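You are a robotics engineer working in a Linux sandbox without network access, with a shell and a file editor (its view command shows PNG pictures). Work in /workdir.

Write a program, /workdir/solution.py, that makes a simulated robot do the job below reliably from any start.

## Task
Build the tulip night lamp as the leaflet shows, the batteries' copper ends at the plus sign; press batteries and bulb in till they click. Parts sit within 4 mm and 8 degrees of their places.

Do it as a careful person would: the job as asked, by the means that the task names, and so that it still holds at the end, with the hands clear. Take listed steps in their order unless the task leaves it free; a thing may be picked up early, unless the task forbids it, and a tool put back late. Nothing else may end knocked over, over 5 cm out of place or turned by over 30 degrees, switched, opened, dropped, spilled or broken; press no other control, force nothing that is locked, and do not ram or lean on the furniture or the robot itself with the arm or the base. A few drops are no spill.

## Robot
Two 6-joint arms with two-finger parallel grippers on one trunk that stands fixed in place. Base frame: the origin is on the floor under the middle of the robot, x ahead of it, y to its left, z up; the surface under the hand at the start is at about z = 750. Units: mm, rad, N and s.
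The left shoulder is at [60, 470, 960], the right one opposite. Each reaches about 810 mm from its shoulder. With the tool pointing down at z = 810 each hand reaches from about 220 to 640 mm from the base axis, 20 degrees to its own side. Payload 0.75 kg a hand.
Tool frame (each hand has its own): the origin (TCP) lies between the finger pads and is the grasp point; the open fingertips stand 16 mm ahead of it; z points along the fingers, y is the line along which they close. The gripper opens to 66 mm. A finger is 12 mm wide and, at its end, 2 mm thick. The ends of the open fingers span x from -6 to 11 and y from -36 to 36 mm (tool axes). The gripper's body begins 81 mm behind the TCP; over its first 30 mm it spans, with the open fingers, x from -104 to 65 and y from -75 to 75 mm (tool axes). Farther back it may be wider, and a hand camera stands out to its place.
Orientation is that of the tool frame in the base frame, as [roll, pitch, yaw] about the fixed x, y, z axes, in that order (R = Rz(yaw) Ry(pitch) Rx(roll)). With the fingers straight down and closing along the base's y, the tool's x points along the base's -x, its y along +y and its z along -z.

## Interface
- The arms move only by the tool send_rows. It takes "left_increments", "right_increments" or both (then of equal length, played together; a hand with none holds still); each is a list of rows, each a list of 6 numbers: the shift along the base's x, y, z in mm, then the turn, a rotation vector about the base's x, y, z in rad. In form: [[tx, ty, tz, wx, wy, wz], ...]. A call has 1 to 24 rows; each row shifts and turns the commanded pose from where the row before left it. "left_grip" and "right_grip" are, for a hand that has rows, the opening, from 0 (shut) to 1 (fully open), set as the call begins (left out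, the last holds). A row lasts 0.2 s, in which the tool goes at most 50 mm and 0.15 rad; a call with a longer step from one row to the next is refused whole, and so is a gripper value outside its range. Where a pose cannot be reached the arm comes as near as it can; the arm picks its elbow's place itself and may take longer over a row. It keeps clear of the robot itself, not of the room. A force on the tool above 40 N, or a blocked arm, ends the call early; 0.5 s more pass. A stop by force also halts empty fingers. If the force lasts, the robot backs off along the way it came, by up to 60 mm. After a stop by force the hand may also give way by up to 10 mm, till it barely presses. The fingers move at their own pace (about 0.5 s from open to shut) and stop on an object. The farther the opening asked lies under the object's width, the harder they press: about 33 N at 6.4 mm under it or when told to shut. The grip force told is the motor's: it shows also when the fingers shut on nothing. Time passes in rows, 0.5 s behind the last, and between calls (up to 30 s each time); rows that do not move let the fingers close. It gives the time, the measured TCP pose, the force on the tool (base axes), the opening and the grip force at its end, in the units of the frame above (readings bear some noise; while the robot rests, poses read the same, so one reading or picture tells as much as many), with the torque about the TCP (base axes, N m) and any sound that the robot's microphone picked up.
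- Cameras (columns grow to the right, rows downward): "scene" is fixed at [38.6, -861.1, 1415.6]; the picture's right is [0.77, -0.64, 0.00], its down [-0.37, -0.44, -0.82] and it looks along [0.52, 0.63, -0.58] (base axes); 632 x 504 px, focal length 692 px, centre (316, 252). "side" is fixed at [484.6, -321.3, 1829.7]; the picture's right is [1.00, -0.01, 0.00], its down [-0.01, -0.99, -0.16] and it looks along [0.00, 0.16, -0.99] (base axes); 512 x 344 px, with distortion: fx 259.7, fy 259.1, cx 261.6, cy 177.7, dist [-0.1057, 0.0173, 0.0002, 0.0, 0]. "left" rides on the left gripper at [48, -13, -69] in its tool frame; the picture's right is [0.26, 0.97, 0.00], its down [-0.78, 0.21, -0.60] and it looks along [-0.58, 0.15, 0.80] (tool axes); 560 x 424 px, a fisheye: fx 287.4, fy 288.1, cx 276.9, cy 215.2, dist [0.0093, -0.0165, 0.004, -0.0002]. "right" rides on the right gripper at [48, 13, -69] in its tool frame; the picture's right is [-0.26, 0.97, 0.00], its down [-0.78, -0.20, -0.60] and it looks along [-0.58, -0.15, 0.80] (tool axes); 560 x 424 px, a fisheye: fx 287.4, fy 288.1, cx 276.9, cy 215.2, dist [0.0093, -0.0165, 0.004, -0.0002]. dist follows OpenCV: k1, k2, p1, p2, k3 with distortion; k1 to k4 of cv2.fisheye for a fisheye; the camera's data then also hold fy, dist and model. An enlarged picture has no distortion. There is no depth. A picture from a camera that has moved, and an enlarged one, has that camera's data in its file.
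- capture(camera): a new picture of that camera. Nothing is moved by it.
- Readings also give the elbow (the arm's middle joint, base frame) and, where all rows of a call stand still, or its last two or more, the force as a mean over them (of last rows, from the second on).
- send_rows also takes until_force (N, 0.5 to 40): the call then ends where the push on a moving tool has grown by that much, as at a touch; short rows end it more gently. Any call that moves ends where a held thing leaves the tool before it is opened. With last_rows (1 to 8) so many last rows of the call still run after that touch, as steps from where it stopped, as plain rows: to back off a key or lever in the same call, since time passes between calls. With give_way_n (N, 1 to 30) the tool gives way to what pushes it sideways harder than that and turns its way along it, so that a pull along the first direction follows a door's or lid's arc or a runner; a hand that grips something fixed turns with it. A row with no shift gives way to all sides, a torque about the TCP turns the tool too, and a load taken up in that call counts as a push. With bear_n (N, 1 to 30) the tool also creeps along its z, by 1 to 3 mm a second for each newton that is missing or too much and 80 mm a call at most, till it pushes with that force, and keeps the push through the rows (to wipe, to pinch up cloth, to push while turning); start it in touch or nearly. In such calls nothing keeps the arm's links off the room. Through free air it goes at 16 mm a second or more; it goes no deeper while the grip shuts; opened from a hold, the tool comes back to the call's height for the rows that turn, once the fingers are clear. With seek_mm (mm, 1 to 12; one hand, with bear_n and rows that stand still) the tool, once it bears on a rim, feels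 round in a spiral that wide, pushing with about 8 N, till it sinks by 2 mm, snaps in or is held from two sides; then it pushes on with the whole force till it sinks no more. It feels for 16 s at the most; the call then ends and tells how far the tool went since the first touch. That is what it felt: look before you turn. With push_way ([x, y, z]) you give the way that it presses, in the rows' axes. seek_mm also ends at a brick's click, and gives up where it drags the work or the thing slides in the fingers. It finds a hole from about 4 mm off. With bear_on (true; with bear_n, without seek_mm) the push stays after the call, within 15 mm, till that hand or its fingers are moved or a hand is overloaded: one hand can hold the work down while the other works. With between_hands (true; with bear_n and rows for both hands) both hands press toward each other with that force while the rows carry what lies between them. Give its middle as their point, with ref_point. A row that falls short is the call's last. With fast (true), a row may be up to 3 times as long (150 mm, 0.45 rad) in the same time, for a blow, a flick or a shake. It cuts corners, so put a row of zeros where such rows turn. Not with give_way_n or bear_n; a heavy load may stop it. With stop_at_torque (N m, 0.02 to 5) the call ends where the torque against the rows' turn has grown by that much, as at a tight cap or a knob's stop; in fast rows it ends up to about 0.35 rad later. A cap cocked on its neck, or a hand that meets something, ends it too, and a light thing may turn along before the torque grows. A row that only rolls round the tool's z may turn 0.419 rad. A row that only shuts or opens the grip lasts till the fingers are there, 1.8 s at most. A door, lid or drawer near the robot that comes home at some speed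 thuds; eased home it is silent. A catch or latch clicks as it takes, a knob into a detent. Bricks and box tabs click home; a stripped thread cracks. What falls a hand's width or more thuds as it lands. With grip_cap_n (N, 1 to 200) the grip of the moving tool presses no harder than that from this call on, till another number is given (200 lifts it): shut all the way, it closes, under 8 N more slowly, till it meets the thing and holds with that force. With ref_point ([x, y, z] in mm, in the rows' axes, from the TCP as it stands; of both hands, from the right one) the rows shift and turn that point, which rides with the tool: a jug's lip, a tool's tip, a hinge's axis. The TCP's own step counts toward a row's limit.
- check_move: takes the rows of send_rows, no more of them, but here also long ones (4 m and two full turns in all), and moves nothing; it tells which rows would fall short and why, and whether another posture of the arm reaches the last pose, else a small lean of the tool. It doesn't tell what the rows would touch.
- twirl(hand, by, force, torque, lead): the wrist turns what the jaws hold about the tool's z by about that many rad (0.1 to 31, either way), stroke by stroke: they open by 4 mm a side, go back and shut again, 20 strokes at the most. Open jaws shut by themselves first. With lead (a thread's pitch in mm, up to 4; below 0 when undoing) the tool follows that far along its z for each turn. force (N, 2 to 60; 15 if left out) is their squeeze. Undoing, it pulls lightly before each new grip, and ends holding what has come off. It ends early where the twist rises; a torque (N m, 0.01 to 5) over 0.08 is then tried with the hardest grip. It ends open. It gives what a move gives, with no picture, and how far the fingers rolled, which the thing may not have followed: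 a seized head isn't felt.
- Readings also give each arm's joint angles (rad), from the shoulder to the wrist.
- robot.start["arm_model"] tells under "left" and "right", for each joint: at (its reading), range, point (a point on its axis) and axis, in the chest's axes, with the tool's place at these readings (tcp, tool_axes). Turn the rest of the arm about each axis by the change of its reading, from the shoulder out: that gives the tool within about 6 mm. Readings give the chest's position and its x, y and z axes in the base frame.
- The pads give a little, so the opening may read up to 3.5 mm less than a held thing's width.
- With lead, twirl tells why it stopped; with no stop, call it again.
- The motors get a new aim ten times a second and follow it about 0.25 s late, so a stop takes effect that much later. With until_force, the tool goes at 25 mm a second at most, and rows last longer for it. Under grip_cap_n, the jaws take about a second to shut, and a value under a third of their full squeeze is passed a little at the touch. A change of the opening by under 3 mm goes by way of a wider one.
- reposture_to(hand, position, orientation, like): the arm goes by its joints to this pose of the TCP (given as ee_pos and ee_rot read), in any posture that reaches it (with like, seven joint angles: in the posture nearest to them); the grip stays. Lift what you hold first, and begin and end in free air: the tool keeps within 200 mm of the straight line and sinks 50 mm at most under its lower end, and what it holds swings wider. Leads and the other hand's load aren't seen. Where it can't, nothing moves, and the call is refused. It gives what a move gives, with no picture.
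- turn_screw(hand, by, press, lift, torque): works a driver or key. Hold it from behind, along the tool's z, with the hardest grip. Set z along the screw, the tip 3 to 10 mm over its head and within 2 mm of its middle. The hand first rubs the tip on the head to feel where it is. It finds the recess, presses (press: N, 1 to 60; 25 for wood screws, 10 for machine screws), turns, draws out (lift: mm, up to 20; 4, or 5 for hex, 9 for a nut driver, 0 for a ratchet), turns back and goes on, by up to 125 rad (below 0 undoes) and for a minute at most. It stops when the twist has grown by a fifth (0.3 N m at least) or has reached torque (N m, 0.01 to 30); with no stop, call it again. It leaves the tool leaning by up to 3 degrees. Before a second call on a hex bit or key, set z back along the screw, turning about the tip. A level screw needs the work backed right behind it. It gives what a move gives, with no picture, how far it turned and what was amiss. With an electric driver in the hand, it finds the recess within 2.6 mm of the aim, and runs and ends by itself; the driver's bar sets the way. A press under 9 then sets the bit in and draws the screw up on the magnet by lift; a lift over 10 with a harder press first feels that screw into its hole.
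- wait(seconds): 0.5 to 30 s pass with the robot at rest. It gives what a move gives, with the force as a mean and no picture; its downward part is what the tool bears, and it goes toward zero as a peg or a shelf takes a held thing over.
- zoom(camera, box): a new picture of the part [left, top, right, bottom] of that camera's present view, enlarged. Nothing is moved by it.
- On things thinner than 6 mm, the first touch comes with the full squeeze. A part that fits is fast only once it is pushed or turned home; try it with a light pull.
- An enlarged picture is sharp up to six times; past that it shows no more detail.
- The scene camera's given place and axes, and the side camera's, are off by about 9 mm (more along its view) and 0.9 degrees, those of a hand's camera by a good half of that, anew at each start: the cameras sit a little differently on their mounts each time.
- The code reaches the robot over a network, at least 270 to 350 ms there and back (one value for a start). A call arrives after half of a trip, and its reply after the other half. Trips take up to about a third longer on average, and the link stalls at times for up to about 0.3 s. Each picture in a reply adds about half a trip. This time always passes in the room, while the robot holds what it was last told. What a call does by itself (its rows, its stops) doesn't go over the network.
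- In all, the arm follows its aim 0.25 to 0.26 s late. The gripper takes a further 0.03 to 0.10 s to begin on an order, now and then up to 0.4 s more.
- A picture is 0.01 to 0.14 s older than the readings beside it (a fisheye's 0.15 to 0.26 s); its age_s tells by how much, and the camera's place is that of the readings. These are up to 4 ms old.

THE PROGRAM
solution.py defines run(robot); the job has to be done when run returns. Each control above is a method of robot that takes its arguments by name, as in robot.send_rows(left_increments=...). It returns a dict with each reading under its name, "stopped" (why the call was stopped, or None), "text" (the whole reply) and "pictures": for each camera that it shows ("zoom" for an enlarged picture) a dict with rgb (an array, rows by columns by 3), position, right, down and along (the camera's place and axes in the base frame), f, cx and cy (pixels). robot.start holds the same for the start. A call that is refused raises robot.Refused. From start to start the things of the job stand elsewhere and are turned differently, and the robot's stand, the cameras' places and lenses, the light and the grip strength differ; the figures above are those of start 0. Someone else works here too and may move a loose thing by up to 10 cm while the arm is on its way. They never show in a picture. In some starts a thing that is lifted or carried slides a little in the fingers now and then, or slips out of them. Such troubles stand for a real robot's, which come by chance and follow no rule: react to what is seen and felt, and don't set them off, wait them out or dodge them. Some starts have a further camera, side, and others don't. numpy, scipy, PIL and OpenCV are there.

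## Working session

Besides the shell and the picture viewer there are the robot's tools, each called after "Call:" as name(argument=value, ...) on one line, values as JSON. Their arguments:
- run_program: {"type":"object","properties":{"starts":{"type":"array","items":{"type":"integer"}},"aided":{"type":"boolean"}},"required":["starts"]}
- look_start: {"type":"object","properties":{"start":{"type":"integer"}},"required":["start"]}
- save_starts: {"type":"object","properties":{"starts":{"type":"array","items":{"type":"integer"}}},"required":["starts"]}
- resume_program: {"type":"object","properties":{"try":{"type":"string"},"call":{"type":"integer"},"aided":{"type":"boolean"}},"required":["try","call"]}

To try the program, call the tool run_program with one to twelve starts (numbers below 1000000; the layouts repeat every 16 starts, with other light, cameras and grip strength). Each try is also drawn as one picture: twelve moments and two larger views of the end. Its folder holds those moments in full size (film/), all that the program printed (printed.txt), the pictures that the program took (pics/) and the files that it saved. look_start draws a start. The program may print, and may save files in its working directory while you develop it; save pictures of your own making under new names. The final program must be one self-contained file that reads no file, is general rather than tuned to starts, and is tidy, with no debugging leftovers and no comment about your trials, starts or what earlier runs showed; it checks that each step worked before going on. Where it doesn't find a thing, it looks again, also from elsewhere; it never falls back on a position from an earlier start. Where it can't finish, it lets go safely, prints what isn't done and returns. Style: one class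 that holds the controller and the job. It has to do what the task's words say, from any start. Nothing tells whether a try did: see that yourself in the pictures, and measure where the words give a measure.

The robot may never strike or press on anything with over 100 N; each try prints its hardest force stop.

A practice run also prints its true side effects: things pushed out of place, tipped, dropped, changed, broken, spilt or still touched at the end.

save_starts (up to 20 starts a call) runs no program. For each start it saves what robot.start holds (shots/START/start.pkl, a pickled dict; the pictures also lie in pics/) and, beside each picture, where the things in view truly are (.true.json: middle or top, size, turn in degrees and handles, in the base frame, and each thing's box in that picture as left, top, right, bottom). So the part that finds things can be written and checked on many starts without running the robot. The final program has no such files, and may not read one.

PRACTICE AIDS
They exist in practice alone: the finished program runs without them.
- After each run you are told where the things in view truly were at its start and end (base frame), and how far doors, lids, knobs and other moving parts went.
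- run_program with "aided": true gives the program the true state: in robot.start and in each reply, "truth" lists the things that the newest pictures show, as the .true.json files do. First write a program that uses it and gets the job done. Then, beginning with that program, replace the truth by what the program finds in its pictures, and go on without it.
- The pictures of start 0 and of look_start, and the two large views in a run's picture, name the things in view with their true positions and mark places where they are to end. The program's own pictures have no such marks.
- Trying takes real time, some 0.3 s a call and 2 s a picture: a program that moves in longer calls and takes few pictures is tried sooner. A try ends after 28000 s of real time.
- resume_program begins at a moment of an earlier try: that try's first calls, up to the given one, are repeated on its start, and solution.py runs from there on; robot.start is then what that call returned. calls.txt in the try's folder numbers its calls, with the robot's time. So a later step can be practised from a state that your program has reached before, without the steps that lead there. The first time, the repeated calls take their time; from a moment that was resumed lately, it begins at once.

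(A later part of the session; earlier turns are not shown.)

```bash
cd /workdir && cat src/e_reach.py src/g_run.py && sed -n 1,330p src/f_job.py
```

```text
# ---------------------------------------------------------------- the gripper and the room around it

OPEN = 66.
FINGER = [np.array([(x, y, z) for z, across, through in sections for x in across for y in through], float)
          for sections in ([(16, (-5, 10), (0, 2.5)), (-32, (-21, 20), (5.5, 24)), (-54, (-26, 22), (8, 25))],
                           [(-34, (0, 22), (5.5, 24)), (-42, (0, 28), (6, 25)), (-50, (0, 28), (7, 25)),
                            (-66, (-24, 21), (8, 25))])]


def blend(points, count):
    """Points along all straight lines between the given ones."""
    share = np.linspace(0, 1, count)[:, None, None, None]
    return (points[:, None] * share + points[None] * (1 - share)).reshape(-1, points.shape[1])


def finger_mask(lens, mount, gap, size):
    """The pixels of a hand's camera that its fingers or its lens's rim cover."""
    mask = np.ones(size, np.uint8)
    cv2.circle(mask, tuple(int(c) for c in lens.centre), 296, 0, -1)
    for corners, side in product(FINGER, (-1, 1)):
        pixels = project(lens, apply(inv(mount), blend((corners + Y * gap / 2) * (1, side, 1), 7)))
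        cv2.fillConvexPoly(mask, cv2.convexHull(np.round(pixels).astype(np.int32)), 1)
    return cv2.dilate(mask, np.ones((5, 5), np.uint8)).astype(np.float32)


@lru_cache
def gripper(hand, gap):
    """Balls (x, y, z, radius) that fill the gripper, in the tool's axes."""
    finger = []
    for back in (1, 4, 8, 13, 20, 30, 42, 58, 76):
        inner, outer = .117 * back, min(2.2 + .47 * back, 26)
        r = (outer - inner) / 2
        row = np.linspace(max(-5.5 - .29 * back, -25) + r, min(10.5 + .22 * back, 26) - r, 5 if back < 10 else 3)
        finger += [(x, gap / 2 + inner + r, 16 - back, r) for x in row]
    body = [(x, y, -92, 14) for x in (-10, 10) for y in range(-63, 64, 21)]
    body += [(x, y, z, 19) for x, z in ((-50, -116), (-72, -119), (-89, -109)) for y in (-10, 10)]
    body += [(x, 13 if hand == 'right' else -13, z, r) for x, z, r in ((51, -80, 16), (30, -87, 10))]
    body += [(-10, 0, -120, 32), (-6, 0, -160, 38), (0, 0, -200, 42)]
    return np.vstack([finger, np.array(finger) * (1, -1, 1, 1), body])


def arm_balls(shoulder, tools, balls):
    """For each tool pose, the tool's balls and those of the forearm, in the base frame."""
    q = inverse(shoulder, tools)
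    elbows = shoulder + Rotation.from_euler('ZY', q[:, :2]).apply(UPPER_ARM)
    forearm = np.linspace(tools[:, :3, 3] - HAND * tools[:, :3, 2], elbows, 6, axis=1)[:, 1:]
    centres = np.concatenate([balls[..., :3] @ tools[:, :3, :3].swapaxes(1, 2) + tools[:, None, :3, 3], forearm], 1)
    sizes = np.c_[np.broadcast_to(balls[..., 3], (len(q), balls.shape[-2])), np.full((len(q), 5), 42)]
    return np.dstack([centres, sizes])


def room(balls, things, floor=TABLE, enough=30.):
    """Each ball's gap to the floor and the things, as far as it is not more than enough."""
    centres, sizes = balls[..., :3].reshape(-1, 3), balls[..., 3].ravel()
    gaps = np.minimum(centres[:, 2] - sizes - floor, enough)
    for thing in things:
        hull = apply(thing.T, thing.shape.hull)
        close = np.flatnonzero(np.maximum(hull.min(0) - centres, centres - hull.max(0)).max(1) < gaps + sizes)
        local = apply(inv(thing.T), centres[close])
        for part in thing.shape.pieces if len(close) else []:
            near = norm(local - part.centre, axis=1) - part.radius < gaps[close] + sizes[close]
            gaps[close[near]] = np.minimum(gaps[close[near]], distance(part, local[near]) - sizes[close[near]])
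    return gaps.reshape(balls.shape[:-1])


def strain(shoulder, T):
    """How awkward a tool pose is for an arm; infinite means out of reach."""
    q = inverse(shoulder, T)
    stretch = norm(T[..., :3, 3] - HAND * T[..., :3, 2] - shoulder, axis=-1)
    spare = np.minimum(q - LOWEST, HIGHEST - q)
    cost = ((np.maximum(0, stretch - 555) / 25) ** 2 + 2 * (np.maximum(0, 1 - spare / .35) ** 2).sum(-1)
            + .1 * q[..., 3] ** 2 + .05 * q[..., 5] ** 2)
    return np.where((stretch > 596) | (spare.min(-1) < 0), np.inf, cost)


def dead_band(shoulder, q):
    """How far each joint's aim runs ahead of it before it moves."""
    T, _, points = chain(shoulder, q)
    lever = np.hypot(*(points[3] + 80 * T[:3, 2] - shoulder)[:2])
    return np.array([3, 6 + lever / 52, 6.2, 3.8, 4, 2.6]) / 1000


def slant(shoulder, T):
    """A way down to a pose on which none of the three big joints rests: the joints' rates and the shift."""
    J = jacobian(shoulder, inverse(shoulder, T), T[:3, 3] - HAND * T[:3, 2])[:3, :3]
    levers = norm(J, axis=0)
    down = np.linalg.solve(J, -Z) * levers
    rates = np.where(down < -1e-6, -1, 1) * np.maximum(abs(down), .3) / levers
    return rates, J @ rates


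def sweep(shoulder, vias, step):
    """Joint angles through the vias, setting off and stopping gently, with at most step mm from one to the next."""
    path = []
    for a, b in zip(vias, vias[1:]):
        poses = [forward(shoulder, q) for q in np.linspace(a, b, 7)]
        length = 6 * max(norm(step_between(A, B) * [1, 1, 1, 260, 260, 260]) for A, B in zip(poses, poses[1:]))
        count = int(np.ceil(length / step)) + 2 if length > .1 else 0
        pace = np.minimum(np.minimum(np.arange(count), np.arange(count)[::-1]) + 1, 3)
        path += [a + (b - a) * share for share in np.cumsum(pace) / max(1, pace.sum())]
    return path


# ---------------------------------------------------------------- ways to hold the parts


def holds(width, point, depth, leans, openings=(12, 6), headings=(0,)):
    """Tool poses in a part's frame that pinch it at a point, so deep along the fingers.

    At a lean of 0 the fingers point down the part's axis; a positive lean lowers the camera. Each lean, in
    degrees, comes with its cost.
    """
    found = []
    for (lean, cost), (rank, opening), heading in product(leans.items(), enumerate(openings), headings):
        R = rot(Z * np.radians(heading)) @ rot(-Y * np.radians(lean)) @ DOWN
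        found.append(Record(T=pose(R, point - R @ (2.5, 0, depth)), point=point, width=width,
                            gap=min(OPEN, width + opening), cost=cost + 1.5 * rank))
    return found


def handling(ways, reach_in, entry, hover, mouth=0, stop=-2, push=0, within=1., squeeze=200, shut=0., give=6,
             soft=False):
    """How a part is handled.

    The fingers go reach_in mm straight down around it. It is carried to its seat no lower than hover mm above it,
    begins to enclose other parts at the height mouth, goes straight down from the height entry and is aimed at
    the height stop. push is the most force its click may take, and it has to be within so many mm of the seat's
    axis. The fingers press with at most squeeze N and shut to a share of its width; the opening may then read
    give mm less than that width. A soft part is squashed.
    """
    return Record(holds=ways, reach_in=reach_in, entry=entry, hover=hover, mouth=mouth, stop=stop, push=push,
                  within=within, squeeze=squeeze, shut=shut, give=give, soft=soft)


def battery_holds():
    return [hold for tilt, depth in ((0, 11), (15, 12), (30, 13.5), (45, 15))
            for hold in holds(14, Z * 0, depth, {lean + way * tilt: (tilt / 25) ** 2
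                                                 for lean in (-90, 90) for way in (-1, 1)})]


def ring_holds():
    """The ring is pinched across its tube, beside the bow, or less well across tube and bow."""
    return [hold for tilt, depth, cost in ((0, 9, 0), (15, 10.5, .2), (30, 12.5, 2))
            for width, y, headings, extra in ((27, 2.5, (90, 270), 0), (37, -5, (0, 180), 2.5))
            for hold in holds(width, np.array([0, y, 8]), depth, {-tilt: 1.5 * cost + extra, tilt: cost + extra},
                              headings=headings)]


BULB_LEANS = {45: 1, 55: 0, 65: .2, 75: 1, 90: 1.5, 110: 1, 130: 2, -45: 4, -60: 3, -75: 2.5, -90: 1.5, -110: 1, -130: 2}
HANDLING = {
    'battery': handling(battery_holds(), 14, 14, 45, push=30, within=.6),
    'deck': handling(holds(55.6, Z * 16, 10, {0: .3, 12: 0, 24: .5, 36: 2}, (11,), range(0, 120, 15)), 18, 16, 40),
    'bulb': handling(holds(16, Z * 35, 12.5, BULB_LEANS), 14, 17, 42, push=30),
    'tulip': handling(holds(25, Z * 91, 7, {0: .6, 15: .1, 25: 0, 35: .2, 45: .8, 55: 2, 70: 4}, (11, 5)),
                      26, 26, 62, squeeze=12, give=17, soft=True),
    'dome': handling(holds(15.8, Z * 157, 7, {0: 1, 12: .3, 22: 0, 32: .4, 42: 1.5}, (20,)), 22, 12, 138,
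                     mouth=114, within=1.2),
    'ring': handling(ring_holds(), 16, 28, 52, stop=1, within=.7, squeeze=8, shut=.925, soft=True),
}

def run(robot):
    builder = LampBuilder(robot)
    try:
        builder.build()
    except (RuntimeError, robot.Refused) as trouble:
        print(f'Stopped: {trouble}. Not in the lamp: {", ".join(builder.undone())}.')
    builder.retire()

# ---------------------------------------------------------------- the job

ERROR_SPREADS = np.array([.012, .012, .012, .05, .05, .05, 4, 4, 4, .01, .01, .01, 5, 5, 1.5])
STOCK = {'tulip': 3, 'deck': 1, 'dome': 1, 'battery': 2, 'bulb': 1, 'ring': 1}
LOOKOUTS = {'left': (260, 70), 'right': (-520, -330, -140)}
LEAFLET_PLACES = [shifted(spin(yaw), (x, y, TABLE))
                  for x, y, yaw in product(range(760, 470, -10), range(-360, 361, 20), (-.2, -.1, 0, .1, .2))]
SURE, FAIR, GONE = .68, .55, .25
ON_TABLE = [4, 4, 3, .007, .007, .015]
LOOSE = [6, 6, 6, .1, .1, .15]
IN_HAND = [1.3, .8, 4, .04, .1, .04]


def new_thing(kind, T):
    return Record(kind=kind, shape=SHAPES[kind], T=T, seat=T, views=[], failures=[])


def middle_of(thing):
    return apply(thing.T, thing.shape.middle)


def grounded(shape, T):
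    """The pose shifted so that the shape's middle is over the origin and its lowest point level with it."""
    return shifted(T, -np.r_[apply(T, shape.middle)[:2], apply(T, shape.hull)[:, 2].min()])


def misplacement(shape, T, seat):
    """How far, in mm and degrees, a part at T is from a seat."""
    off = inv(seat) @ T
    turn = 0 if shape.turns == ROUND else abs(wrap(yaw_of(off), 2 * np.pi / shape.turns))
    return norm(off[:3, 3]), np.degrees(max(angle(off[:3, 2], Z), turn))


class LampBuilder:
    """Moves the arms, keeps track of the things on the table and builds the lamp."""

    def __init__(self, robot):
        self.robot = robot
        self.arms = [Record(name=hand, shoulder=SHOULDERS[hand], slack=np.zeros(6), error=np.zeros(15), load=None,
                            lag=np.zeros(6), parked=False) for hand in ('right', 'left')]
        self.things = [new_thing('stand', np.eye(4)), new_thing('unseen', np.eye(4))]
        self.lamp, self.sightings, self.discord, self.clicked = [], [], 0, False
        self.floor = 945.
        self.random = np.random.default_rng(0)
        self.read(robot.start)
        for arm, other in zip(self.arms, self.arms[::-1]):
            picture = robot.start['pictures'][arm.name]
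            arm.other, arm.lens, arm.size = other, lens_of(picture), picture['rgb'].shape[:2]
            arm.mount, arm.gains = inv(self.tool(arm)) @ camera_of(picture), colour_gains(picture['rgb'])

    # ------------------------------------------------------------ moving

    def read(self, reply):
        self.reply = reply
        self.clicked |= any(sound in str(reply.get('heard')) for sound in ('click', 'snap'))
        for arm in self.arms:
            arm.q, arm.gap = joints_read(arm.name, reply), reply[arm.name + '_finger_gap']
            arm.push = reply[arm.name + '_force'][2]

    def joints(self, arm):
        return arm.q + arm.error[:6]

    def tool(self, arm):
        return forward(arm.shoulder, self.joints(arm))

    def mount(self, arm):
        return arm.mount @ twist(arm.error[6:12])

    def send(self, arm, rows, gap=None, **options):
        """Plays rows on one arm, and sets its opening; gives the reason if they were stopped."""
        if gap is not None:
            options[arm.name + '_grip'] = float(np.clip(gap / OPEN, 0, 1))
        arm.parked, start = False, self.tool(arm)
        for first in range(0, len(rows), 24):
            options[arm.name + '_increments'] = np.round(rows[first:first + 24], 5).tolist()
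            self.read(self.robot.send_rows(**options))
            self.trace('send', arm, rows)
            if arm.load and (arm.gap < 3 or 'left the tool' in str(self.reply['stopped'])):
                self.lose(arm)
            if self.reply['stopped']:
                arm.slack, arm.lag = np.zeros((2, 6))
                return self.reply['stopped']
        arm.lag = arm.lag + np.sum(rows, 0) - step_between(start, self.tool(arm))
        return None

    def follow(self, arm, path, gap=None):
        """Runs through joint angles; each joint's aim leads by its dead band, so that it does not stick."""
        q, rows = self.joints(arm), []
        aim = forward(arm.shoulder, q + arm.slack)
        for goal in path:
            moves = abs(goal - q) > 1.5e-3
            arm.slack = np.where(moves, np.sign(goal - q) * dead_band(arm.shoulder, goal), arm.slack)
            q, before = np.where(moves, goal, q), aim
            aim = forward(arm.shoulder, q + arm.slack)
            row = step_between(before, aim)
            count = int(max(norm(row[:3]) / 48, norm(row[3:]) / .145)) + 1
            rows += [row / count] * count
        return self.send(arm, rows + [np.zeros(6)], gap)

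    def line(self, arm, poses, step=10.):
        """Joint angles that take the tool along straight lines through the poses."""
        path = []
        for start, goal in zip(poses, poses[1:]):
            count = int(norm(step_between(start, goal) * [1, 1, 1, 200, 200, 200]) / step) + 1
            path += [inverse(arm.shoulder, between(start, goal, k / count)) for k in range(1, count + 1)]
        return path

    def rise(self, arm, height):
        start = self.tool(arm)
        return self.follow(arm, self.line(arm, [start, shifted(start, Z * height)]))

    def nudge(self, arm, shift):
        """Shifts the tool without turning it, which the arm does most finely."""
        count = int(norm(shift) / 6) + 1
        return self.send(arm, [np.r_[shift / count, 0, 0, 0]] * count + [np.zeros(6)])

    def glide(self, arm, goal, point, within):
        """Comes down on a slant until a point that rides with the tool is over the place where the goal puts it.

        A joint that turns back sticks at first, so a goal that has been passed is flown at anew.
        """
        rates, way = slant(arm.shoulder, goal)
        for attempt in range(12):
            now, allowed = self.tool(arm), within * (1 + attempt / 8)
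            shift = apply(goal, point) - apply(now, point)
            ahead = (inverse(arm.shoulder, shifted(now, shift - 1.5 * Z)) - self.joints(arm))[:3] / rates
            skewed = norm(step_between(now, goal)[3:]) > .026 + .003 * attempt
            if np.hypot(*shift[:2]) < allowed and -5 < shift[2] < 3 and not skewed:
                return True
            if skewed or ahead.min() < -2 * within:
                poses = [now, shifted(goal, -np.clip(ahead.max(), 20, 30) * way), shifted(goal, -8 * way)]
                stopped = self.follow(arm, self.line(arm, poses, 7))
            else:
                short = np.clip(.35 * ahead.min(), 0, 4) if norm(shift) > 5 else 0
                stopped = self.nudge(arm, shift - way * short)
            if stopped or arm.push > 9:
                break
        return False

    def sink(self, arm, goal, point, step):
        """Goes straight down to the goal in steps; gives the height above it at which something held it up."""
        arm.lag, self.clicked = np.zeros(6), False
        while True:
            left = apply(goal, point) - apply(self.tool(arm), point)
            drop = -left[2] / np.ceil(max(-left[2], .1) / step)
            if drop < .7 or arm.lag[2] < (-4 if arm.push > 5 else -13) or self.clicked:
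                return -left[2]
            if self.nudge(arm, np.r_[np.clip(left[:2], -.25 * drop, .25 * drop), -drop]):
                return apply(self.tool(arm), point)[2] - apply(goal, point)[2]

    def relax(self, arm):
        """Takes back the push that has built up since the tool began to sink."""
        if arm.lag[2] < -1.5:
            self.send(arm, [-arm.lag / 3] * 3)

    def balls(self, arm, gap=None):
        """Balls that fill the gripper, at its opening or the given one, and its load."""
        balls = gripper(arm.name, round(gap or arm.gap))
        if arm.load is None:
            return balls
        skin = apply(arm.held, arm.load.shape.skin)
        return np.vstack([balls, np.c_[skin, np.ones(len(skin))]])

    def besides(self, *things):
        """Everything that stands on the table but these."""
        skip = things + tuple(arm.load for arm in self.arms)
        return [thing for thing in self.things if all(thing is not other for other in skip)]

    def clearance(self, arm, tools, gap=None):
        """For each tool pose, the least gap between the arm with its load and everything else."""
        own = arm_balls(arm.shoulder, tools, self.balls(arm, gap))
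        theirs = arm_balls(arm.other.shoulder, self.tool(arm.other)[None], self.balls(arm.other))[0]
        large, theirs = own[:, own[0, :, 3] > 8, None], theirs[theirs[:, 3] > 8]
        apart = norm(large[..., :3] - theirs[:, :3], axis=3) - large[..., 3] - theirs[:, 3]
        return np.minimum(room(own, self.besides(), self.floor).min(1), apart.min((1, 2)) - 25)

    def raised(self, arm, T, level):
        """The tool's pose lifted to a level, and drawn in as far as that takes."""
        inward = unit((arm.shoulder - T[:3, 3]) * (1, 1, 0))
        poses = np.array([shifted(T, Z * max(0, level - T[2, 3]) + inward * back) for back in range(0, 200, 10)])
        return poses[np.argmax(strain(arm.shoulder, poses) < np.inf)]

    def travel(self, arm, goal, then=(), gap=None):
        """Goes to a pose through free air, by the lowest way that keeps clear, and then along a path."""
        ends, routes = np.array([self.tool(arm), goal]), []
        at_ends = self.clearance(arm, ends, gap)
        for level in range(790, 1200, 25):
            vias = np.array([ends[0], self.raised(arm, ends[0], level), self.raised(arm, goal, level), goal])
            vias = np.clip(inverse(arm.shoulder, vias), LOWEST - .1, HIGHEST + .1)
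            path = sweep(arm.shoulder, vias, 28 if arm.load else 40) + [vias[-1]]
            tools = np.array([forward(arm.shoulder, q) for q in path])
            away = norm(tools[:, None, :3, 3] - ends[:, :3, 3], axis=2)
            wanted = np.minimum(25, (at_ends - 2 + .15 * away).min(1))
            routes.append((min(0, (self.clearance(arm, tools, gap) - wanted).min()), -level, path))
            if routes[-1][0] == 0:
                break
        return self.follow(arm, max(routes)[2] + list(then), gap)

    def fly_in(self, arm, goal, height, gap=None):
        """Travels to a height over the goal and starts down the slant toward it."""
        way = slant(arm.shoulder, goal)[1]
        poses = [shifted(goal, -24 * way + Z * max(0, height - 24)), shifted(goal, -24 * way), shifted(goal, -13 * way)]
        return self.travel(arm, poses[0], self.line(arm, poses, 14), gap)

    def park(self, arm):
        if not arm.parked:
            self.travel(arm, pose(DOWN, (290, arm.shoulder[1] * .92, 1075)))
            arm.parked = True

    # ------------------------------------------------------------ looking

    def look(self, arm, points=None, margin=0.):
        """A view from a hand's camera: the whole of it, or enlarged on some points and a margin around them."""
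        view = Record(arm=arm, q=arm.q, lens=arm.lens, T=self.tool(arm) @ self.mount(arm), tints={},
                      mask=finger_mask(arm.lens, self.mount(arm), arm.gap, arm.size))
        if points is None:
            picture = self.robot.capture(camera=arm.name)['pictures'][arm.name]
        else:
            size = np.array(arm.size[::-1])
            pixels = np.clip(pixels_of(view, points), 0, size)
            spare = arm.lens.f[0] * margin / norm(points.mean(0) - view.T[:3, 3])
            half = np.clip(np.ptp(pixels, axis=0).max() / 2 + spare, 46, 180)
            centre = np.clip((pixels.min(0) + pixels.max(0)) / 2, half, size - half)
            corners = [int(c) for c in np.r_[centre - half, centre + half]]
            picture = self.robot.zoom(camera=arm.name, box=corners)['pictures']['zoom']
            view.lens = lens_of(picture)
            grid = np.stack(np.meshgrid(*(np.arange(n) for n in picture['rgb'].shape[1::-1])), -1)
            view.mask = sample(view.mask, project(arm.lens, rays_of(view, grid) @ view.T[:3, :3]), 1.)
        view.tone = cv2.GaussianBlur(picture['rgb'] * arm.gains, (0, 0), .6)
        self.trace('look', view)
        return view

    def look_at(self, arm, things, margin):
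        return self.look(arm, np.vstack([apply(thing.T, thing.shape.hull) for thing in things]), margin)

    def hiding(self, thing=None):
        """The shapes that may hide a thing."""
        for arm in self.arms:
            if arm.load:
                arm.load.T = self.tool(arm) @ arm.held
        return [(other.shape, other.T) for other in self.things
                if other is not thing and other.kind not in ('stand', 'unseen')]

    def vantages(self, arm, point, near, far, aside=0.):
        """Free postures from which the camera sees the point past the fingers, each with its strain and its ray."""
        mount, found = self.mount(arm), []
        heading = np.arctan2(*(point - arm.shoulder)[1::-1])
        ranges = [(-2.6, 2.6), (-.5, 1.), (-.4, .4), (-aside, aside), (-.4 - aside / 4, -.35), (near, far)]
        for yaw, tilt, lean, across, down, reach in self.random.uniform(*np.transpose(ranges), (700, 6)):
            R = rot(Z * (heading + yaw)) @ rot([lean, -tilt, 0]) @ DOWN
            ray = R @ mount[:3, :3] @ unit(np.array([across, down, 1]))
            if ray[2] < -.5:
                found.append(Record(T=pose(R, point - reach * ray - R @ mount[:3, 3]), ray=ray, reach=reach))
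        tools = np.array([v.T for v in found])
        for v, q, cost in zip(found, inverse(arm.shoulder, tools), strain(arm.shoulder, tools)):
            v.q, v.cost = q, cost
        return [v for v, gap in zip(found, self.clearance(arm, tools, OPEN)) if gap > 20 and v.cost < 4]

    def survey(self, arms):
        """Yields whole views of the table from above; each further round strays more from the usual lookouts."""
        for stray, arm in product((0, .5, 1), arms):
            self.park(arm.other)
            lookouts = sorted(LOOKOUTS[arm.name], key=lambda y: abs(y - self.tool(arm)[1, 3]))
            for y, tilt in product(lookouts, (0, .3)):
                x, across, yaw = self.random.uniform(-1, 1, 3) * stray * (40, 80, .8)
                R = rot(Z * (.2 * np.arctan2(y - arm.shoulder[1], 240) + yaw)) @ rot(-Y * tilt) @ DOWN
                self.travel(arm, pose(R, (310 + 100 * tilt + x, y + across, 1075)), gap=4)
                yield self.look(arm)

    def detect(self, view, kind, thing=None):
        """Looks closely at the likeliest unexplained patches of a kind's colour; gives the first that is one."""
        shape, others = SHAPES[kind], self.hiding(thing)
        colour, radius, patch = shape.sign
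        for rest, headings in shape.rests:
            offset = apply(rest, patch)
            places = [place for place in patches(view, colour, radius, TABLE + offset[2])
                      if unexplained(view, place, colour, others)]
            for place in places[:3]:
                starts = [pose(p=place) @ turn @ shifted(rest, -offset) for turn in spins(headings)]
                close = self.look(view.arm, np.vstack([apply(T, shape.hull) for T in starts]), 12)
                result = recognise(close, shape, starts, 12 + radius / 4, others, [8, 8, 8, .07, .07, .15])
                self.trace('fit', 'detect', new_thing(kind, starts[0]), result)
                if result.share > SURE:
                    return result
        return None

    # ------------------------------------------------------------ calibration

    def camera(self, arm, q, error):
        return forward(SHOULDERS[arm.name] + error[12:], q + error[:6]) @ arm.mount @ twist(error[6:12])

    def mismatch(self, sighting, error, T):
        return sighting.weight @ untwist(inv(self.camera(sighting.arm, sighting.q, error) @ sighting.seen) @ T)

    def adjust(self):
        """Solves for both arms' joint offsets, camera mounts and shoulders, and for the landmarks' places."""
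        marks = list({id(s.mark): s.mark for s in self.sightings}.values())

        def unpack(x):
            errors = {arm.name: error for arm, error in zip(self.arms, x[:30].reshape(2, 15) * ERROR_SPREADS)}
            return errors, {id(mark): shifted(spin(yaw), (a, b, TABLE))
                            for mark, (a, b, yaw) in zip(marks, x[30:].reshape(-1, 3))}

        def residuals(x):
            errors, places = unpack(x)
            return np.concatenate([x[:30]] + [self.mismatch(s, errors[s.arm.name], places[id(s.mark)])
                                              for s in self.sightings])

        start = [arm.error / ERROR_SPREADS for arm in self.arms] + [np.r_[m.T[:2, 3], yaw_of(m.T)] for m in marks]
        solved = least_squares(residuals, np.concatenate(start), method='lm', ftol=1e-4)
        errors, places = unpack(solved.x)
        for arm in self.arms:
            arm.error = errors[arm.name]
            arm.shoulder = SHOULDERS[arm.name] + arm.error[12:]
        for mark in marks:
            mark.T = places[id(mark)]
        self.discord = 2 * solved.cost

    def note_sighting(self, thing, result):
        """Adds a sighting; if it contradicts the arm's earlier ones of that landmark, it replaces them."""
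        view, noise = result.view, result.doubt + np.diag([.4] * 3 + [.003] * 3) ** 2
        sighting = Record(arm=view.arm, q=view.q, kind=thing.kind, mark=thing.mark, seen=inv(view.T) @ result.T,
                          weight=np.linalg.cholesky(inv(noise)).T)
        before = self.discord
        self.sightings.append(sighting)
        self.adjust()
        self.trace('sighting', self.discord - before)
        if self.discord > before + 25:
            self.sightings = [s for s in self.sightings if s.arm is not view.arm or s.kind != thing.kind] + [sighting]
```

```bash
cd /workdir && sed -n 330,810p src/f_job.py
```

```text
            self.sightings = [s for s in self.sightings if s.arm is not view.arm or s.kind != thing.kind] + [sighting]
            sighting.mark = thing.mark = Record(T=result.T)
            self.adjust()
        thing.T = thing.mark.T

    def sensitivity(self, arm, q, T):
        """How a sighting of a landmark at T changes with each of the arm's errors and with the landmark's place."""
        sighting = Record(arm=arm, q=q, seen=inv(self.camera(arm, q, arm.error)) @ T, weight=np.diag([2.] * 3 + [200.] * 3))
        return np.array([self.mismatch(sighting, arm.error + d * ERROR_SPREADS * 1e-3, T) * 1e3 for d in np.eye(15)[:12]]
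                        + [sighting.weight[i] * size for i, size in ((0, 100), (1, 100), (5, 1))]).T

    def landmark(self, arm, kind):
        """Finds a large thing before the arm is calibrated."""
        for view in self.survey([arm]):
            result = self.detect(view, kind)
            if result:
                thing = new_thing(kind, result.T)
                thing.mark = Record(T=result.T)
                self.note_sighting(thing, result)
                return thing
        raise RuntimeError(f'the {kind} was not found')

    def calibrate(self, arm, thing, count):
        """Looks at a landmark from the postures that tell most about the arm's errors."""
        for _ in range(count + 7):
            rates = [self.sensitivity(arm, s.q, s.mark.T) for s in self.sightings if s.arm is arm]
            doubt = inv(np.eye(15) + sum(J.T @ J for J in rates))
            options = [v for v in self.vantages(arm, thing.T[:3, 3], 230, 450, .5)
                       if thing.T[0, 3] + v.ray[0] * 90 / v.ray[2] > 270]
            for v in options:
                J = self.sensitivity(arm, v.q - arm.error[:6], thing.T)
                v.spread = J @ doubt @ J.T
                v.worth = np.linalg.slogdet(np.eye(6) + v.spread)[1] - .6 * abs(v.q - self.joints(arm)).max()
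            if not options:
                return
            best = max(options, key=lambda v: v.worth)
            fresh = not any(s.arm is arm and s.mark is thing.mark for s in self.sightings)
            error = np.clip(np.sqrt(np.trace(best.spread[:3, :3])), 25 if fresh else 8, 45)
            self.travel(arm, best.T)
            view, spreads = self.look_at(arm, [thing], error), [error] * 3 + [error / 200] * 3
            result = recognise(view, thing.shape, [thing.T], error, [], spreads)
            self.trace('fit', 'cal', thing, result)
            if result.share < SURE:
                result = self.detect(self.look(arm), thing.kind)
            if result:
                self.note_sighting(thing, result)
            if sum(s.arm is arm and s.mark is thing.mark for s in self.sightings) >= count:
                return

    # ------------------------------------------------------------ finding things

    def take_stock(self):
        """Calibrates both arms and finds everything on the table."""
        right, left = self.arms
        self.foot = self.landmark(right, 'foot')
        self.calibrate(right, self.foot, 6)
        self.board = self.landmark(left, 'board')
        self.calibrate(left, self.board, 4)
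        self.calibrate(left, self.foot, 2)
        self.board.T = self.board.mark.T
        leaflet, scores = new_thing('leaflet', LEAFLET_PLACES[0]), 0
        self.lamp = [self.foot]
        self.things += [self.foot, self.board, leaflet] + [new_thing('tulip', self.board.T @ pose(p=p)) for p in RACK]
        for view in self.survey([left, right]):
            scores += likeness(coarser(view, leaflet.T[:3, 3], 4), leaflet.shape, LEAFLET_PLACES, 10)
            leaflet.T = LEAFLET_PLACES[np.argmax(scores)]
            for kind in STOCK:
                while kind in self.missing() and (result := self.detect(view, kind)):
                    self.things.append(new_thing(kind, result.T))
            if not self.missing():
                break
        else:
            raise RuntimeError('not found: ' + ', '.join(self.missing()))
        self.things = [thing for thing in self.things if thing.kind != 'unseen']
        self.floor = TABLE + 12
        self.find(self.foot)

    def of_kind(self, kind):
        return [thing for thing in self.things if thing.kind == kind]

    def missing(self):
        return [kind for kind, count in STOCK.items() if len(self.of_kind(kind)) < count]

    def put(self, thing, T):
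        """Notes a thing's pose, with the least turn that its symmetry allows; the parts of the lamp keep together."""
        T = max(T @ np.array(spins(thing.shape.turns)), key=lambda P: (P * thing.T)[:3, :3].sum())
        change = T @ inv(thing.T)
        for part in self.lamp if self.built(thing) else [thing]:
            part.T = change @ part.T

    def built(self, thing):
        return any(thing is part for part in self.lamp)

    def track(self, view, thing, error):
        """Refines the pose of a thing that is about where it was; tells whether it is, or None if in doubt."""
        spreads = ON_TABLE if self.built(thing) else LOOSE
        result = fit([view] + thing.views, thing.shape, thing.T, error, spreads, self.hiding(thing))
        self.trace('fit', 'track', thing, result)
        if result.share > FAIR:
            self.put(thing, result.T)
            return True
        return False if result.share < GONE and result.count > 25 else None

    def face(self, thing):
        """Brings a free camera close over a thing, with a clear line of sight from a new side."""
        point, options = middle_of(thing), []
        near, steep = 110 + thing.shape.radius, {'foot': .97, 'tulip': .7}.get(thing.kind, .85)
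        for arm in self.arms:
            for v in self.vantages(arm, point, near, near + 90) if arm.load is None else []:
                line = point - v.ray * np.linspace(thing.shape.radius, v.reach, 16)[:, None]
                hidden = room(np.c_[line, np.linspace(.6 * thing.shape.radius, 5, 16)], self.besides(thing), 0).min() < 0
                stale = sum(5 * max(0, .9 - angle(v.ray, point - view.T[:3, 3])) + (view.arm is not arm)
                            for view in thing.views)
                effort = .3 * v.cost + .4 * abs(v.q - self.joints(arm)).max() + arm.parked + (arm.name == 'left')
                options.append((effort + 6 * abs(v.ray[2] + steep) + 4 * hidden + stale + v.reach / 100, arm, v))
        if not options:
            raise RuntimeError(f'the {thing.kind} is out of sight')
        _, arm, best = min(options, key=lambda option: option[0])
        self.park(arm.other)
        self.travel(arm, best.T, gap=OPEN)
        return arm

    def find(self, thing):
        """Makes sure where a thing is, a slim one from two sides, and searches the table if it is not there."""
        for attempt in range(6):
            thing.views = []
            view = self.look_at(self.face(thing), [thing], 20)
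            result = recognise(view, thing.shape, [thing.T], 12, self.hiding(thing), LOOSE)
            self.trace('fit', 'find', thing, result)
            if result.share > SURE - .04 * attempt:
                self.put(thing, result.T)
                if np.ptp(thing.shape.hull[:, 0]) > 50:
                    return
                thing.views = [view]
                view = self.look_at(self.face(thing), [thing], 14)
                if self.track(view, thing, 8):
                    return thing.views.append(view)
            result = self.detect(self.look(view.arm), thing.kind, thing)
            if attempt and not result:
                free = [arm for arm in self.arms if arm.load is None]
                result = next(filter(None, (self.detect(view, thing.kind, thing) for view in self.survey(free))), None)
            if result:
                self.put(thing, result.T)
        raise RuntimeError(f'the {thing.kind} was lost')

    def find_lamp(self, busy):
        """Has the other arm find the foot anew, and then the dome or else the deck, whose holes tell the heading."""
        self.find(self.foot)
        for part in [part for part in self.lamp if part.kind in ('deck', 'dome')][-1:]:
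            self.find(part)
        self.park(busy.other)

    # ------------------------------------------------------------ planning a move

    def ease(self, thing, T, height, skew=0.):
        """For each arm and hold: its cost with the part at T and height mm above, the tool's pose and the opening.

        With a skew, the fingers come down askew around a lying part and turn it as they close.
        """
        ways, things = HANDLING[thing.kind].holds, self.besides(thing)
        if thing.shape.turns == ROUND:
            T = pose(frame(T[:3, 2], Z + .01 * X), T[:3, 3])
        poses = T @ pose(rot(X * skew), ways[0].point) @ pose(p=-ways[0].point) @ np.array(spins(thing.shape.turns))
        tools = (poses @ np.array([hold.T for hold in ways])[:, None]).reshape(-1, 4, 4)
        gaps = [min(OPEN, hold.gap + 32 * abs(np.tan(skew))) for hold in ways]
        found = []
        for arm in self.arms:
            costs = strain(arm.shoulder, tools) + strain(arm.shoulder, shifted(tools, Z * height)) + 8 * abs(skew)
            costs[(tools[:, 2, 2] > .05) | (abs(tools[:, 2, 1]) > .45)] = np.inf
            usable = np.flatnonzero(costs < np.inf)
            if len(usable):
                own = np.array([gripper(arm.name, round(gap)) for gap in gaps])[usable // len(poses)]
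                balls = arm_balls(arm.shoulder, tools[usable], own)
                sizes = balls[..., 3]
                costs[usable] += 3 * np.maximum(0, .2 * sizes - room(balls, things, enough=10)).max(1)
                costs[usable] += 4 * np.max([np.maximum(0, 1 - room(balls + (0, 0, lift, 0), things) / (3 + .6 * sizes))
                                             for lift in (4, 35)], (0, 2)) ** 2
            for hold, gap, row, options in zip(ways, gaps, costs.reshape(len(ways), -1), tools.reshape(len(ways), -1, 4, 4)):
                cost = row.min() + sum(plan.arm is arm and plan.hold is hold for plan in thing.failures)
                found.append(Record(arm=arm, hold=hold, gap=gap, cost=cost, tool=options[row.argmin()]))
        return found

    def free_spots(self, thing):
        """Yields a few spots, of the table or the board, where a part has room and both arms reach it."""
        edge = min(apply(large.T, large.shape.hull)[:, 0].min() for large in (self.foot, self.board))
        size = max(34, thing.shape.radius)
        spots = np.array(list(product(np.arange(edge + size - 9, 560, 15), range(-300, 301, 15), [TABLE])))
        spots[:, 2] += 8 * (abs(apply(inv(self.board.T), spots)[:, :2]) < np.array([110, 75]) - thing.shape.radius).all(1)
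        around = spots[:, None] + np.array([turn[:3, 0] * size * k / 3 for turn in spins(12) for k in (1, 2, 3)]) + 3 * Z
        free = room(np.dstack([around, np.zeros(around.shape[:2])]), self.besides(thing), 0, 3).min(1) > 2
        tall = room(np.c_[spots + 95 * Z, np.zeros(len(spots))], self.besides(thing), 0, 110)
        far = np.max([norm(spots[:, :2] - shoulder[:2], axis=1) for shoulder in SHOULDERS.values()], 0)
        merit = .7 * tall - np.maximum(far, 560) - 1000 * ~free
        for _ in range(4):
            spot = spots[merit.argmax()]
            yield spot
            merit[norm(spots - spot, axis=1) < 60] = -np.inf
            if not free[merit.argmax()]:
                return

    def stopovers(self, thing):
        """Poses in which a part could rest on the free spots."""
        rest = thing.shape.rests[-1][0]
        rest = grounded(thing.shape, np.eye(4) if rest[2, 2] > .9 else rest)
        return [shifted(turn @ rest, spot) for spot in self.free_spots(thing) for turn in spins(6)]

    def choose(self, thing, goal, taking=None):
        """How to move a part next: straight to its goal, or first to a stopover if that is much easier.

        Ways of taking it that are given are good for the move to a stopover only.
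        """
        style = HANDLING[thing.kind]

        def plan(taking, placing, final, extra=0.):
            a, b = min(zip(taking, placing), key=lambda pair: pair[0].cost + pair[1].cost + pair[0].hold.cost)
            return Record(arm=a.arm, hold=a.hold, gap=a.gap, cost=a.cost + b.cost + a.hold.cost + extra, final=final,
                          grasp=inv(thing.T) @ a.tool, goal=b.tool @ inv(a.hold.T))

        here, placing = self.ease(thing, thing.T, style.reach_in + 25), self.ease(thing, goal, style.hover)
        best, taking = plan(here, placing, True), taking or here
        if best.cost < 6:
            return best
        if min(way.cost for way in taking) > 5 and thing.shape.turns == ROUND and abs(thing.T[2, 2]) < .5:
            askew = [self.ease(thing, thing.T, style.reach_in + 25, skew) for skew in (-1, -.7, -.35, .35, .7, 1)]
            taking = [min(ways, key=lambda way: way.cost) for ways in zip(taking, *askew)]
        least = min(way.cost for way in taking) + min(way.cost + way.hold.cost for way in placing) + 3
        for via in self.stopovers(thing):
            if best.cost < least + 2:
                break
            there = self.ease(thing, via, style.hover)
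            best = min(best, plan(taking, there, False, plan(there, placing, True).cost + 3), key=lambda p: p.cost)
        return best

    # ------------------------------------------------------------ handling a part

    def grip(self, arm, style, gap):
        """Brings the fingers to an opening, once more if they were halted on their way."""
        for _ in range(2):
            if not self.send(arm, np.zeros((6, 6)), gap, grip_cap_n=style.squeeze):
                return

    def pick(self, thing, plan):
        """Takes hold of a part and lifts it; tells whether it is in the hand."""
        arm, hold, style = plan.arm, plan.hold, HANDLING[thing.kind]
        before, pads = thing.T, apply(inv(hold.T), hold.point)
        self.park(arm.other)
        stopped = self.fly_in(arm, shifted(thing.T @ plan.grasp, Z * style.reach_in), 30, plan.gap)
        seen = not stopped and self.track(self.look_at(arm, [thing], 10), thing, 4)
        if not stopped and (seen is False or max(misplacement(thing.shape, thing.T, before)) > 10):
            return False
        goal = thing.T @ plan.grasp
        if seen and self.glide(arm, shifted(goal, Z * style.reach_in), pads, 1.) and self.sink(arm, goal, pads, 10) < 3:
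            thing.views = []
            self.grip(arm, style, hold.width * style.shut)
            if -3 < hold.width - arm.gap < style.give:
                held = inv(self.tool(arm)) @ goal @ inv(hold.T)
                arm.load, arm.held = thing, shifted(held, -Y * apply(held, hold.point)[1])
                self.rise(arm, 45)
                self.aim(arm, hold)
                if arm.load:
                    return True
            self.send(arm, np.zeros((4, 6)), plan.gap)
        thing.failures.append(plan)
        self.rise(arm, 40)
        return False

    def lose(self, arm):
        """Notes that the part has left the hand; it is taken to be on its seat or on the table, whichever is below."""
        thing, arm.load = arm.load, None
        thing.T = self.tool(arm) @ arm.held
        if norm((thing.T - thing.seat)[:2, 3]) < 10:
            thing.T = thing.seat
        else:
            thing.T = shifted(grounded(thing.shape, thing.T), np.r_[middle_of(thing)[:2], TABLE])
        self.trace('lost', thing.kind, thing.T[:3, 3])

    def measure(self, arm, hold, view):
        """Measures the part in the hand; tells whether it was recognised.

        If its outline fits badly, it is sought as if it had slid or swung between the fingers.
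        """
        thing, shape = arm.load, arm.load.shape
        others = self.hiding(thing)
        if HANDLING[thing.kind].soft:
            shape = squashed(shape, arm.held[1, :3], np.clip(arm.gap / hold.width, .4, 1))
        pinch, across = apply(thing.T, hold.point), self.tool(arm)[:3, 1]
        pivot = pose(frame(arm.held[2, :3] - thing.T[2, :3], arm.held[0, :3]), hold.point)
        results = [fit([view], shape, thing.T, 4, IN_HAND, others, pivot)]
        if results[0].share < .85:
            starts = [shifted(swung(thing.T, pinch, across * a), Z * z) for a in (-.06, .06) for z in (-6, 0, 6)]
            results += [fit([view], shape, T, 5, IN_HAND, others, pivot) for T in starts]
        if max(result.share for result in results) < SURE:
            starts = search(view, shape, [swung(thing.T, pinch, across * a) for a in np.arange(-8, 9) * .08], 9, 3)
            results += [fit([view], shape, T, 4, LOOSE, others, pivot) for T in starts]
        result = max(results, key=lambda r: r.share + r.even + .14 * (r is results[0]))
        self.trace('fit', 'held' if result is results[0] else 'slid', thing, result)
        if result.share > .5:
            arm.held, thing.T = inv(self.tool(arm)) @ result.T, result.T
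        return result.share > .5

    def aim(self, arm, hold, anchor=None, error=2.5):
        """Looks at the part in the hand and at the anchor below it; tells whether both are where they should be.

        An anchor that is hard to see is trusted, and one that is gone is sought with the free hand. For a lightly
        held part that is not recognised the fingers feel, by shutting further.
        """
        if arm.load is None:
            return False
        self.hiding()
        view, style = self.look_at(arm, [arm.load] + [anchor] * bool(anchor), 8), HANDLING[arm.load.kind]
        if anchor and self.track(view, anchor, error) is False:
            self.rise(arm, style.hover)
            self.find_lamp(arm)
        elif self.measure(arm, hold, view):
            return True
        elif style.shut:
            self.grip(arm, style, 0)
            self.grip(arm, style, hold.width * style.shut)
        return False

    def press(self, arm, point, most):
        """Presses down at a point that rides with the tool, harder and harder until it clicks."""
        J = jacobian(arm.shoulder, self.joints(arm), apply(self.tool(arm), point))
        row = jacobian(arm.shoulder, self.joints(arm)) @ (J.T @ np.r_[-2.5 * Z, 0, 0, 0] / STIFFNESS)
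        for _ in range(0, most, 5):
            if self.clicked or self.send(arm, [row, row, np.zeros(6)]):
                break

    def place(self, thing, plan, anchor):
        """Carries the part in the hand to its goal and lets go; tells whether it got there, else lays it down.

        The goal is a seat on the anchor or, with no anchor, a spot on the table.
        """
        arm, hold, style = plan.arm, plan.hold, HANDLING[thing.kind]
        seat = inv(anchor.T) @ plan.goal if anchor else plan.goal

        def goal(height):
            return shifted((anchor.T @ seat if anchor else seat) @ inv(arm.held), Z * height)

        def lead():
            return apply(arm.held, np.zeros(3) if anchor else thing.shape.middle)

        def over_spot():
            stopped = self.fly_in(arm, goal(style.entry), 30)
            self.aim(arm, hold)
            return not stopped and arm.load and self.glide(arm, goal(style.entry), lead(), 3)

        def over_seat():
            top = style.mouth or style.entry
            if self.fly_in(arm, goal(top), style.hover - top) or not self.aim(arm, hold, anchor, 5):
                return False
            if style.mouth and not (self.glide(arm, goal(top), lead(), 3)
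                                    and self.sink(arm, goal(style.entry + 20), lead(), 16) < 3
                                    and self.aim(arm, hold, anchor, 4)):
                return False
            return (self.glide(arm, goal(style.entry + 7), lead(), 3) and self.aim(arm, hold, anchor)
                    and self.glide(arm, goal(style.entry), lead(), style.within))

        for attempt in range(4):
            if over_seat() if anchor else over_spot():
                left = self.sink(arm, goal(style.stop), lead(), 6) + style.stop
                self.trace('sunk', left)
                if anchor and left < style.entry - 5:
                    self.press(arm, lead(), style.push)
                self.relax(arm)
                known = self.clicked or self.aim(arm, hold, anchor) or arm.load and not anchor
                shift, turn = misplacement(thing.shape, self.tool(arm) @ arm.held, goal(0) @ arm.held)
                self.trace('seated', known, shift, turn, self.clicked)
                if self.clicked or known and turn < 10 and shift < (6 if not anchor else 1.5 if style.push else 4):
                    self.let_go(arm, thing, hold.gap)
                    return True
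            self.rise(arm, max(0, goal(style.hover)[2, 3] - self.tool(arm)[2, 3]))
            if arm.load is None:
                return False
            if anchor and attempt == 1:
                self.find_lamp(arm)
        thing.failures.append(plan)
        self.set_down(arm)
        return False

    def let_go(self, arm, thing, gap):
        arm.load, thing.T = None, self.tool(arm) @ arm.held
        self.send(arm, np.zeros((4, 6)), gap)
        self.rise(arm, HANDLING[thing.kind].reach_in + 25)

    def set_down(self, arm):
        """Lays the part in the hand on a free spot, the way it rests there if the hold allows that, and lets go."""
        thing, now = arm.load, grounded(arm.load.shape, self.tool(arm) @ arm.held)
        resting = [via @ turn for via in self.stopovers(thing) for turn in spins(thing.shape.turns)]
        as_is = [shifted(turn @ now, spot) for spot in self.free_spots(thing) for turn in spins(6)]
        tools = np.array(resting + as_is) @ inv(arm.held)
        gaps = room(arm_balls(arm.shoulder, tools, gripper(arm.name, round(arm.gap) + 10)), self.besides()).min(1)
        costs = strain(arm.shoulder, tools) - np.minimum(gaps, 2) + 9 * (abs(tools[:, 2, 1]) > .45)
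        costs[len(resting):] += 6
        goal, lead = tools[costs.argmin()], apply(arm.held, thing.shape.middle)
        self.fly_in(arm, shifted(goal, 12 * Z), 40)
        self.sink(arm, shifted(goal, -12 * Z), lead, 5)
        self.relax(arm)
        self.let_go(arm, thing, min(OPEN, arm.gap + 24))

    def install(self, thing, anchor, seat):
        """Brings a part to its seat, given in the anchor's frame, and checks that it sits there."""
        for _ in range(8):
            thing.seat = anchor.T @ seat
            self.find(thing)
            if self.sits(thing, anchor.T @ seat):
                thing.views = []
                return self.lamp.append(thing)
            plan = self.choose(thing, anchor.T @ seat)
            self.trace('plan', thing, plan)
            if plan.cost == np.inf:
                raise RuntimeError(f'the {thing.kind} is out of reach')
            if self.pick(thing, plan) and self.place(thing, plan, anchor if plan.final else None) and plan.final:
                thing.T = anchor.T @ seat
                view = self.look_at(plan.arm, [thing, anchor], 8)
                seen = self.track(view, anchor, 3) is not False and self.track(view, thing, 4)
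                self.trace('checked', seen, *misplacement(thing.shape, thing.T, anchor.T @ seat))
                if self.clicked or seen and self.sits(thing, anchor.T @ seat):
                    thing.T = anchor.T @ seat if self.clicked else thing.T
                    return self.lamp.append(thing)
        raise RuntimeError(f'the {thing.kind} is not in its place')

    def sits(self, thing, seat):
        shift, turn = misplacement(thing.shape, thing.T, seat)
        return shift < (2 if HANDLING[thing.kind].push else 4) and turn < 7

    def make_room(self, thing, goal, coming):
        """Moves a part elsewhere if it could hardly be taken once a thing that is yet to come stands there."""
        for _ in range(3):
            taking = self.ease(thing, thing.T, HANDLING[thing.kind].reach_in + 25)
            self.things.append(coming)
            later = self.ease(thing, thing.T, HANDLING[thing.kind].reach_in + 25)
            cramped = min(way.cost for way in later) > min(way.cost for way in taking) + 3
            plan = cramped and self.choose(thing, goal, taking)
            self.things.pop()
            if not plan or plan.final:
                return
            if thing.views and self.pick(thing, plan) and self.place(thing, plan, None):
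                return
            self.find(thing)

    # ------------------------------------------------------------ the leaflet's steps

    def loose(self, kind):
        """The part of a kind that is farthest from the foot and not yet in the lamp."""
        parts = [thing for thing in self.of_kind(kind) if not self.built(thing)]
        return max(parts, key=lambda thing: norm(middle_of(thing) - middle_of(self.foot)))

    def build(self):
        self.take_stock()
        for y in (-21, 21):
            self.install(self.loose('battery'), self.foot, pose(frame(X, Z), (0, y, 19.2)))
        deck, dome, ring = (self.loose(kind) for kind in ('deck', 'dome', 'ring'))
        self.install(deck, self.foot, pose(p=Z * 30))
        self.foot.kind, self.foot.shape = 'lamp', SHAPES['lamp']
        self.install(self.loose('bulb'), deck, pose(p=Z * 10))
        for hole in sorted(DECK_HOLES, key=lambda hole: -norm(apply(deck.T, hole) - SHOULDERS['right'])):
            self.install(self.loose('tulip'), deck, pose(p=hole + Z * 6))
        coming = new_thing('dome', self.foot.T @ pose(p=Z * 34.7))
        self.make_room(ring, coming.T @ pose(p=Z * 143), coming)
        self.install(dome, self.foot, pose(p=Z * 34.7))
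        dome.T = pose(frame(dome.T[:3, 2], self.foot.T[:3, 0]), dome.T[:3, 3])
        self.install(ring, dome, pose(p=Z * 143))

    def retire(self):
        """Sets down whatever is still held, and takes the hands away."""
        for arm in self.arms:
            if arm.load:
                self.set_down(arm)
            self.park(arm)

    def undone(self):
        return [kind for kind, count in STOCK.items() if sum(part.kind == kind for part in self.lamp) < count]

    def trace(self, *what):
        pass
```

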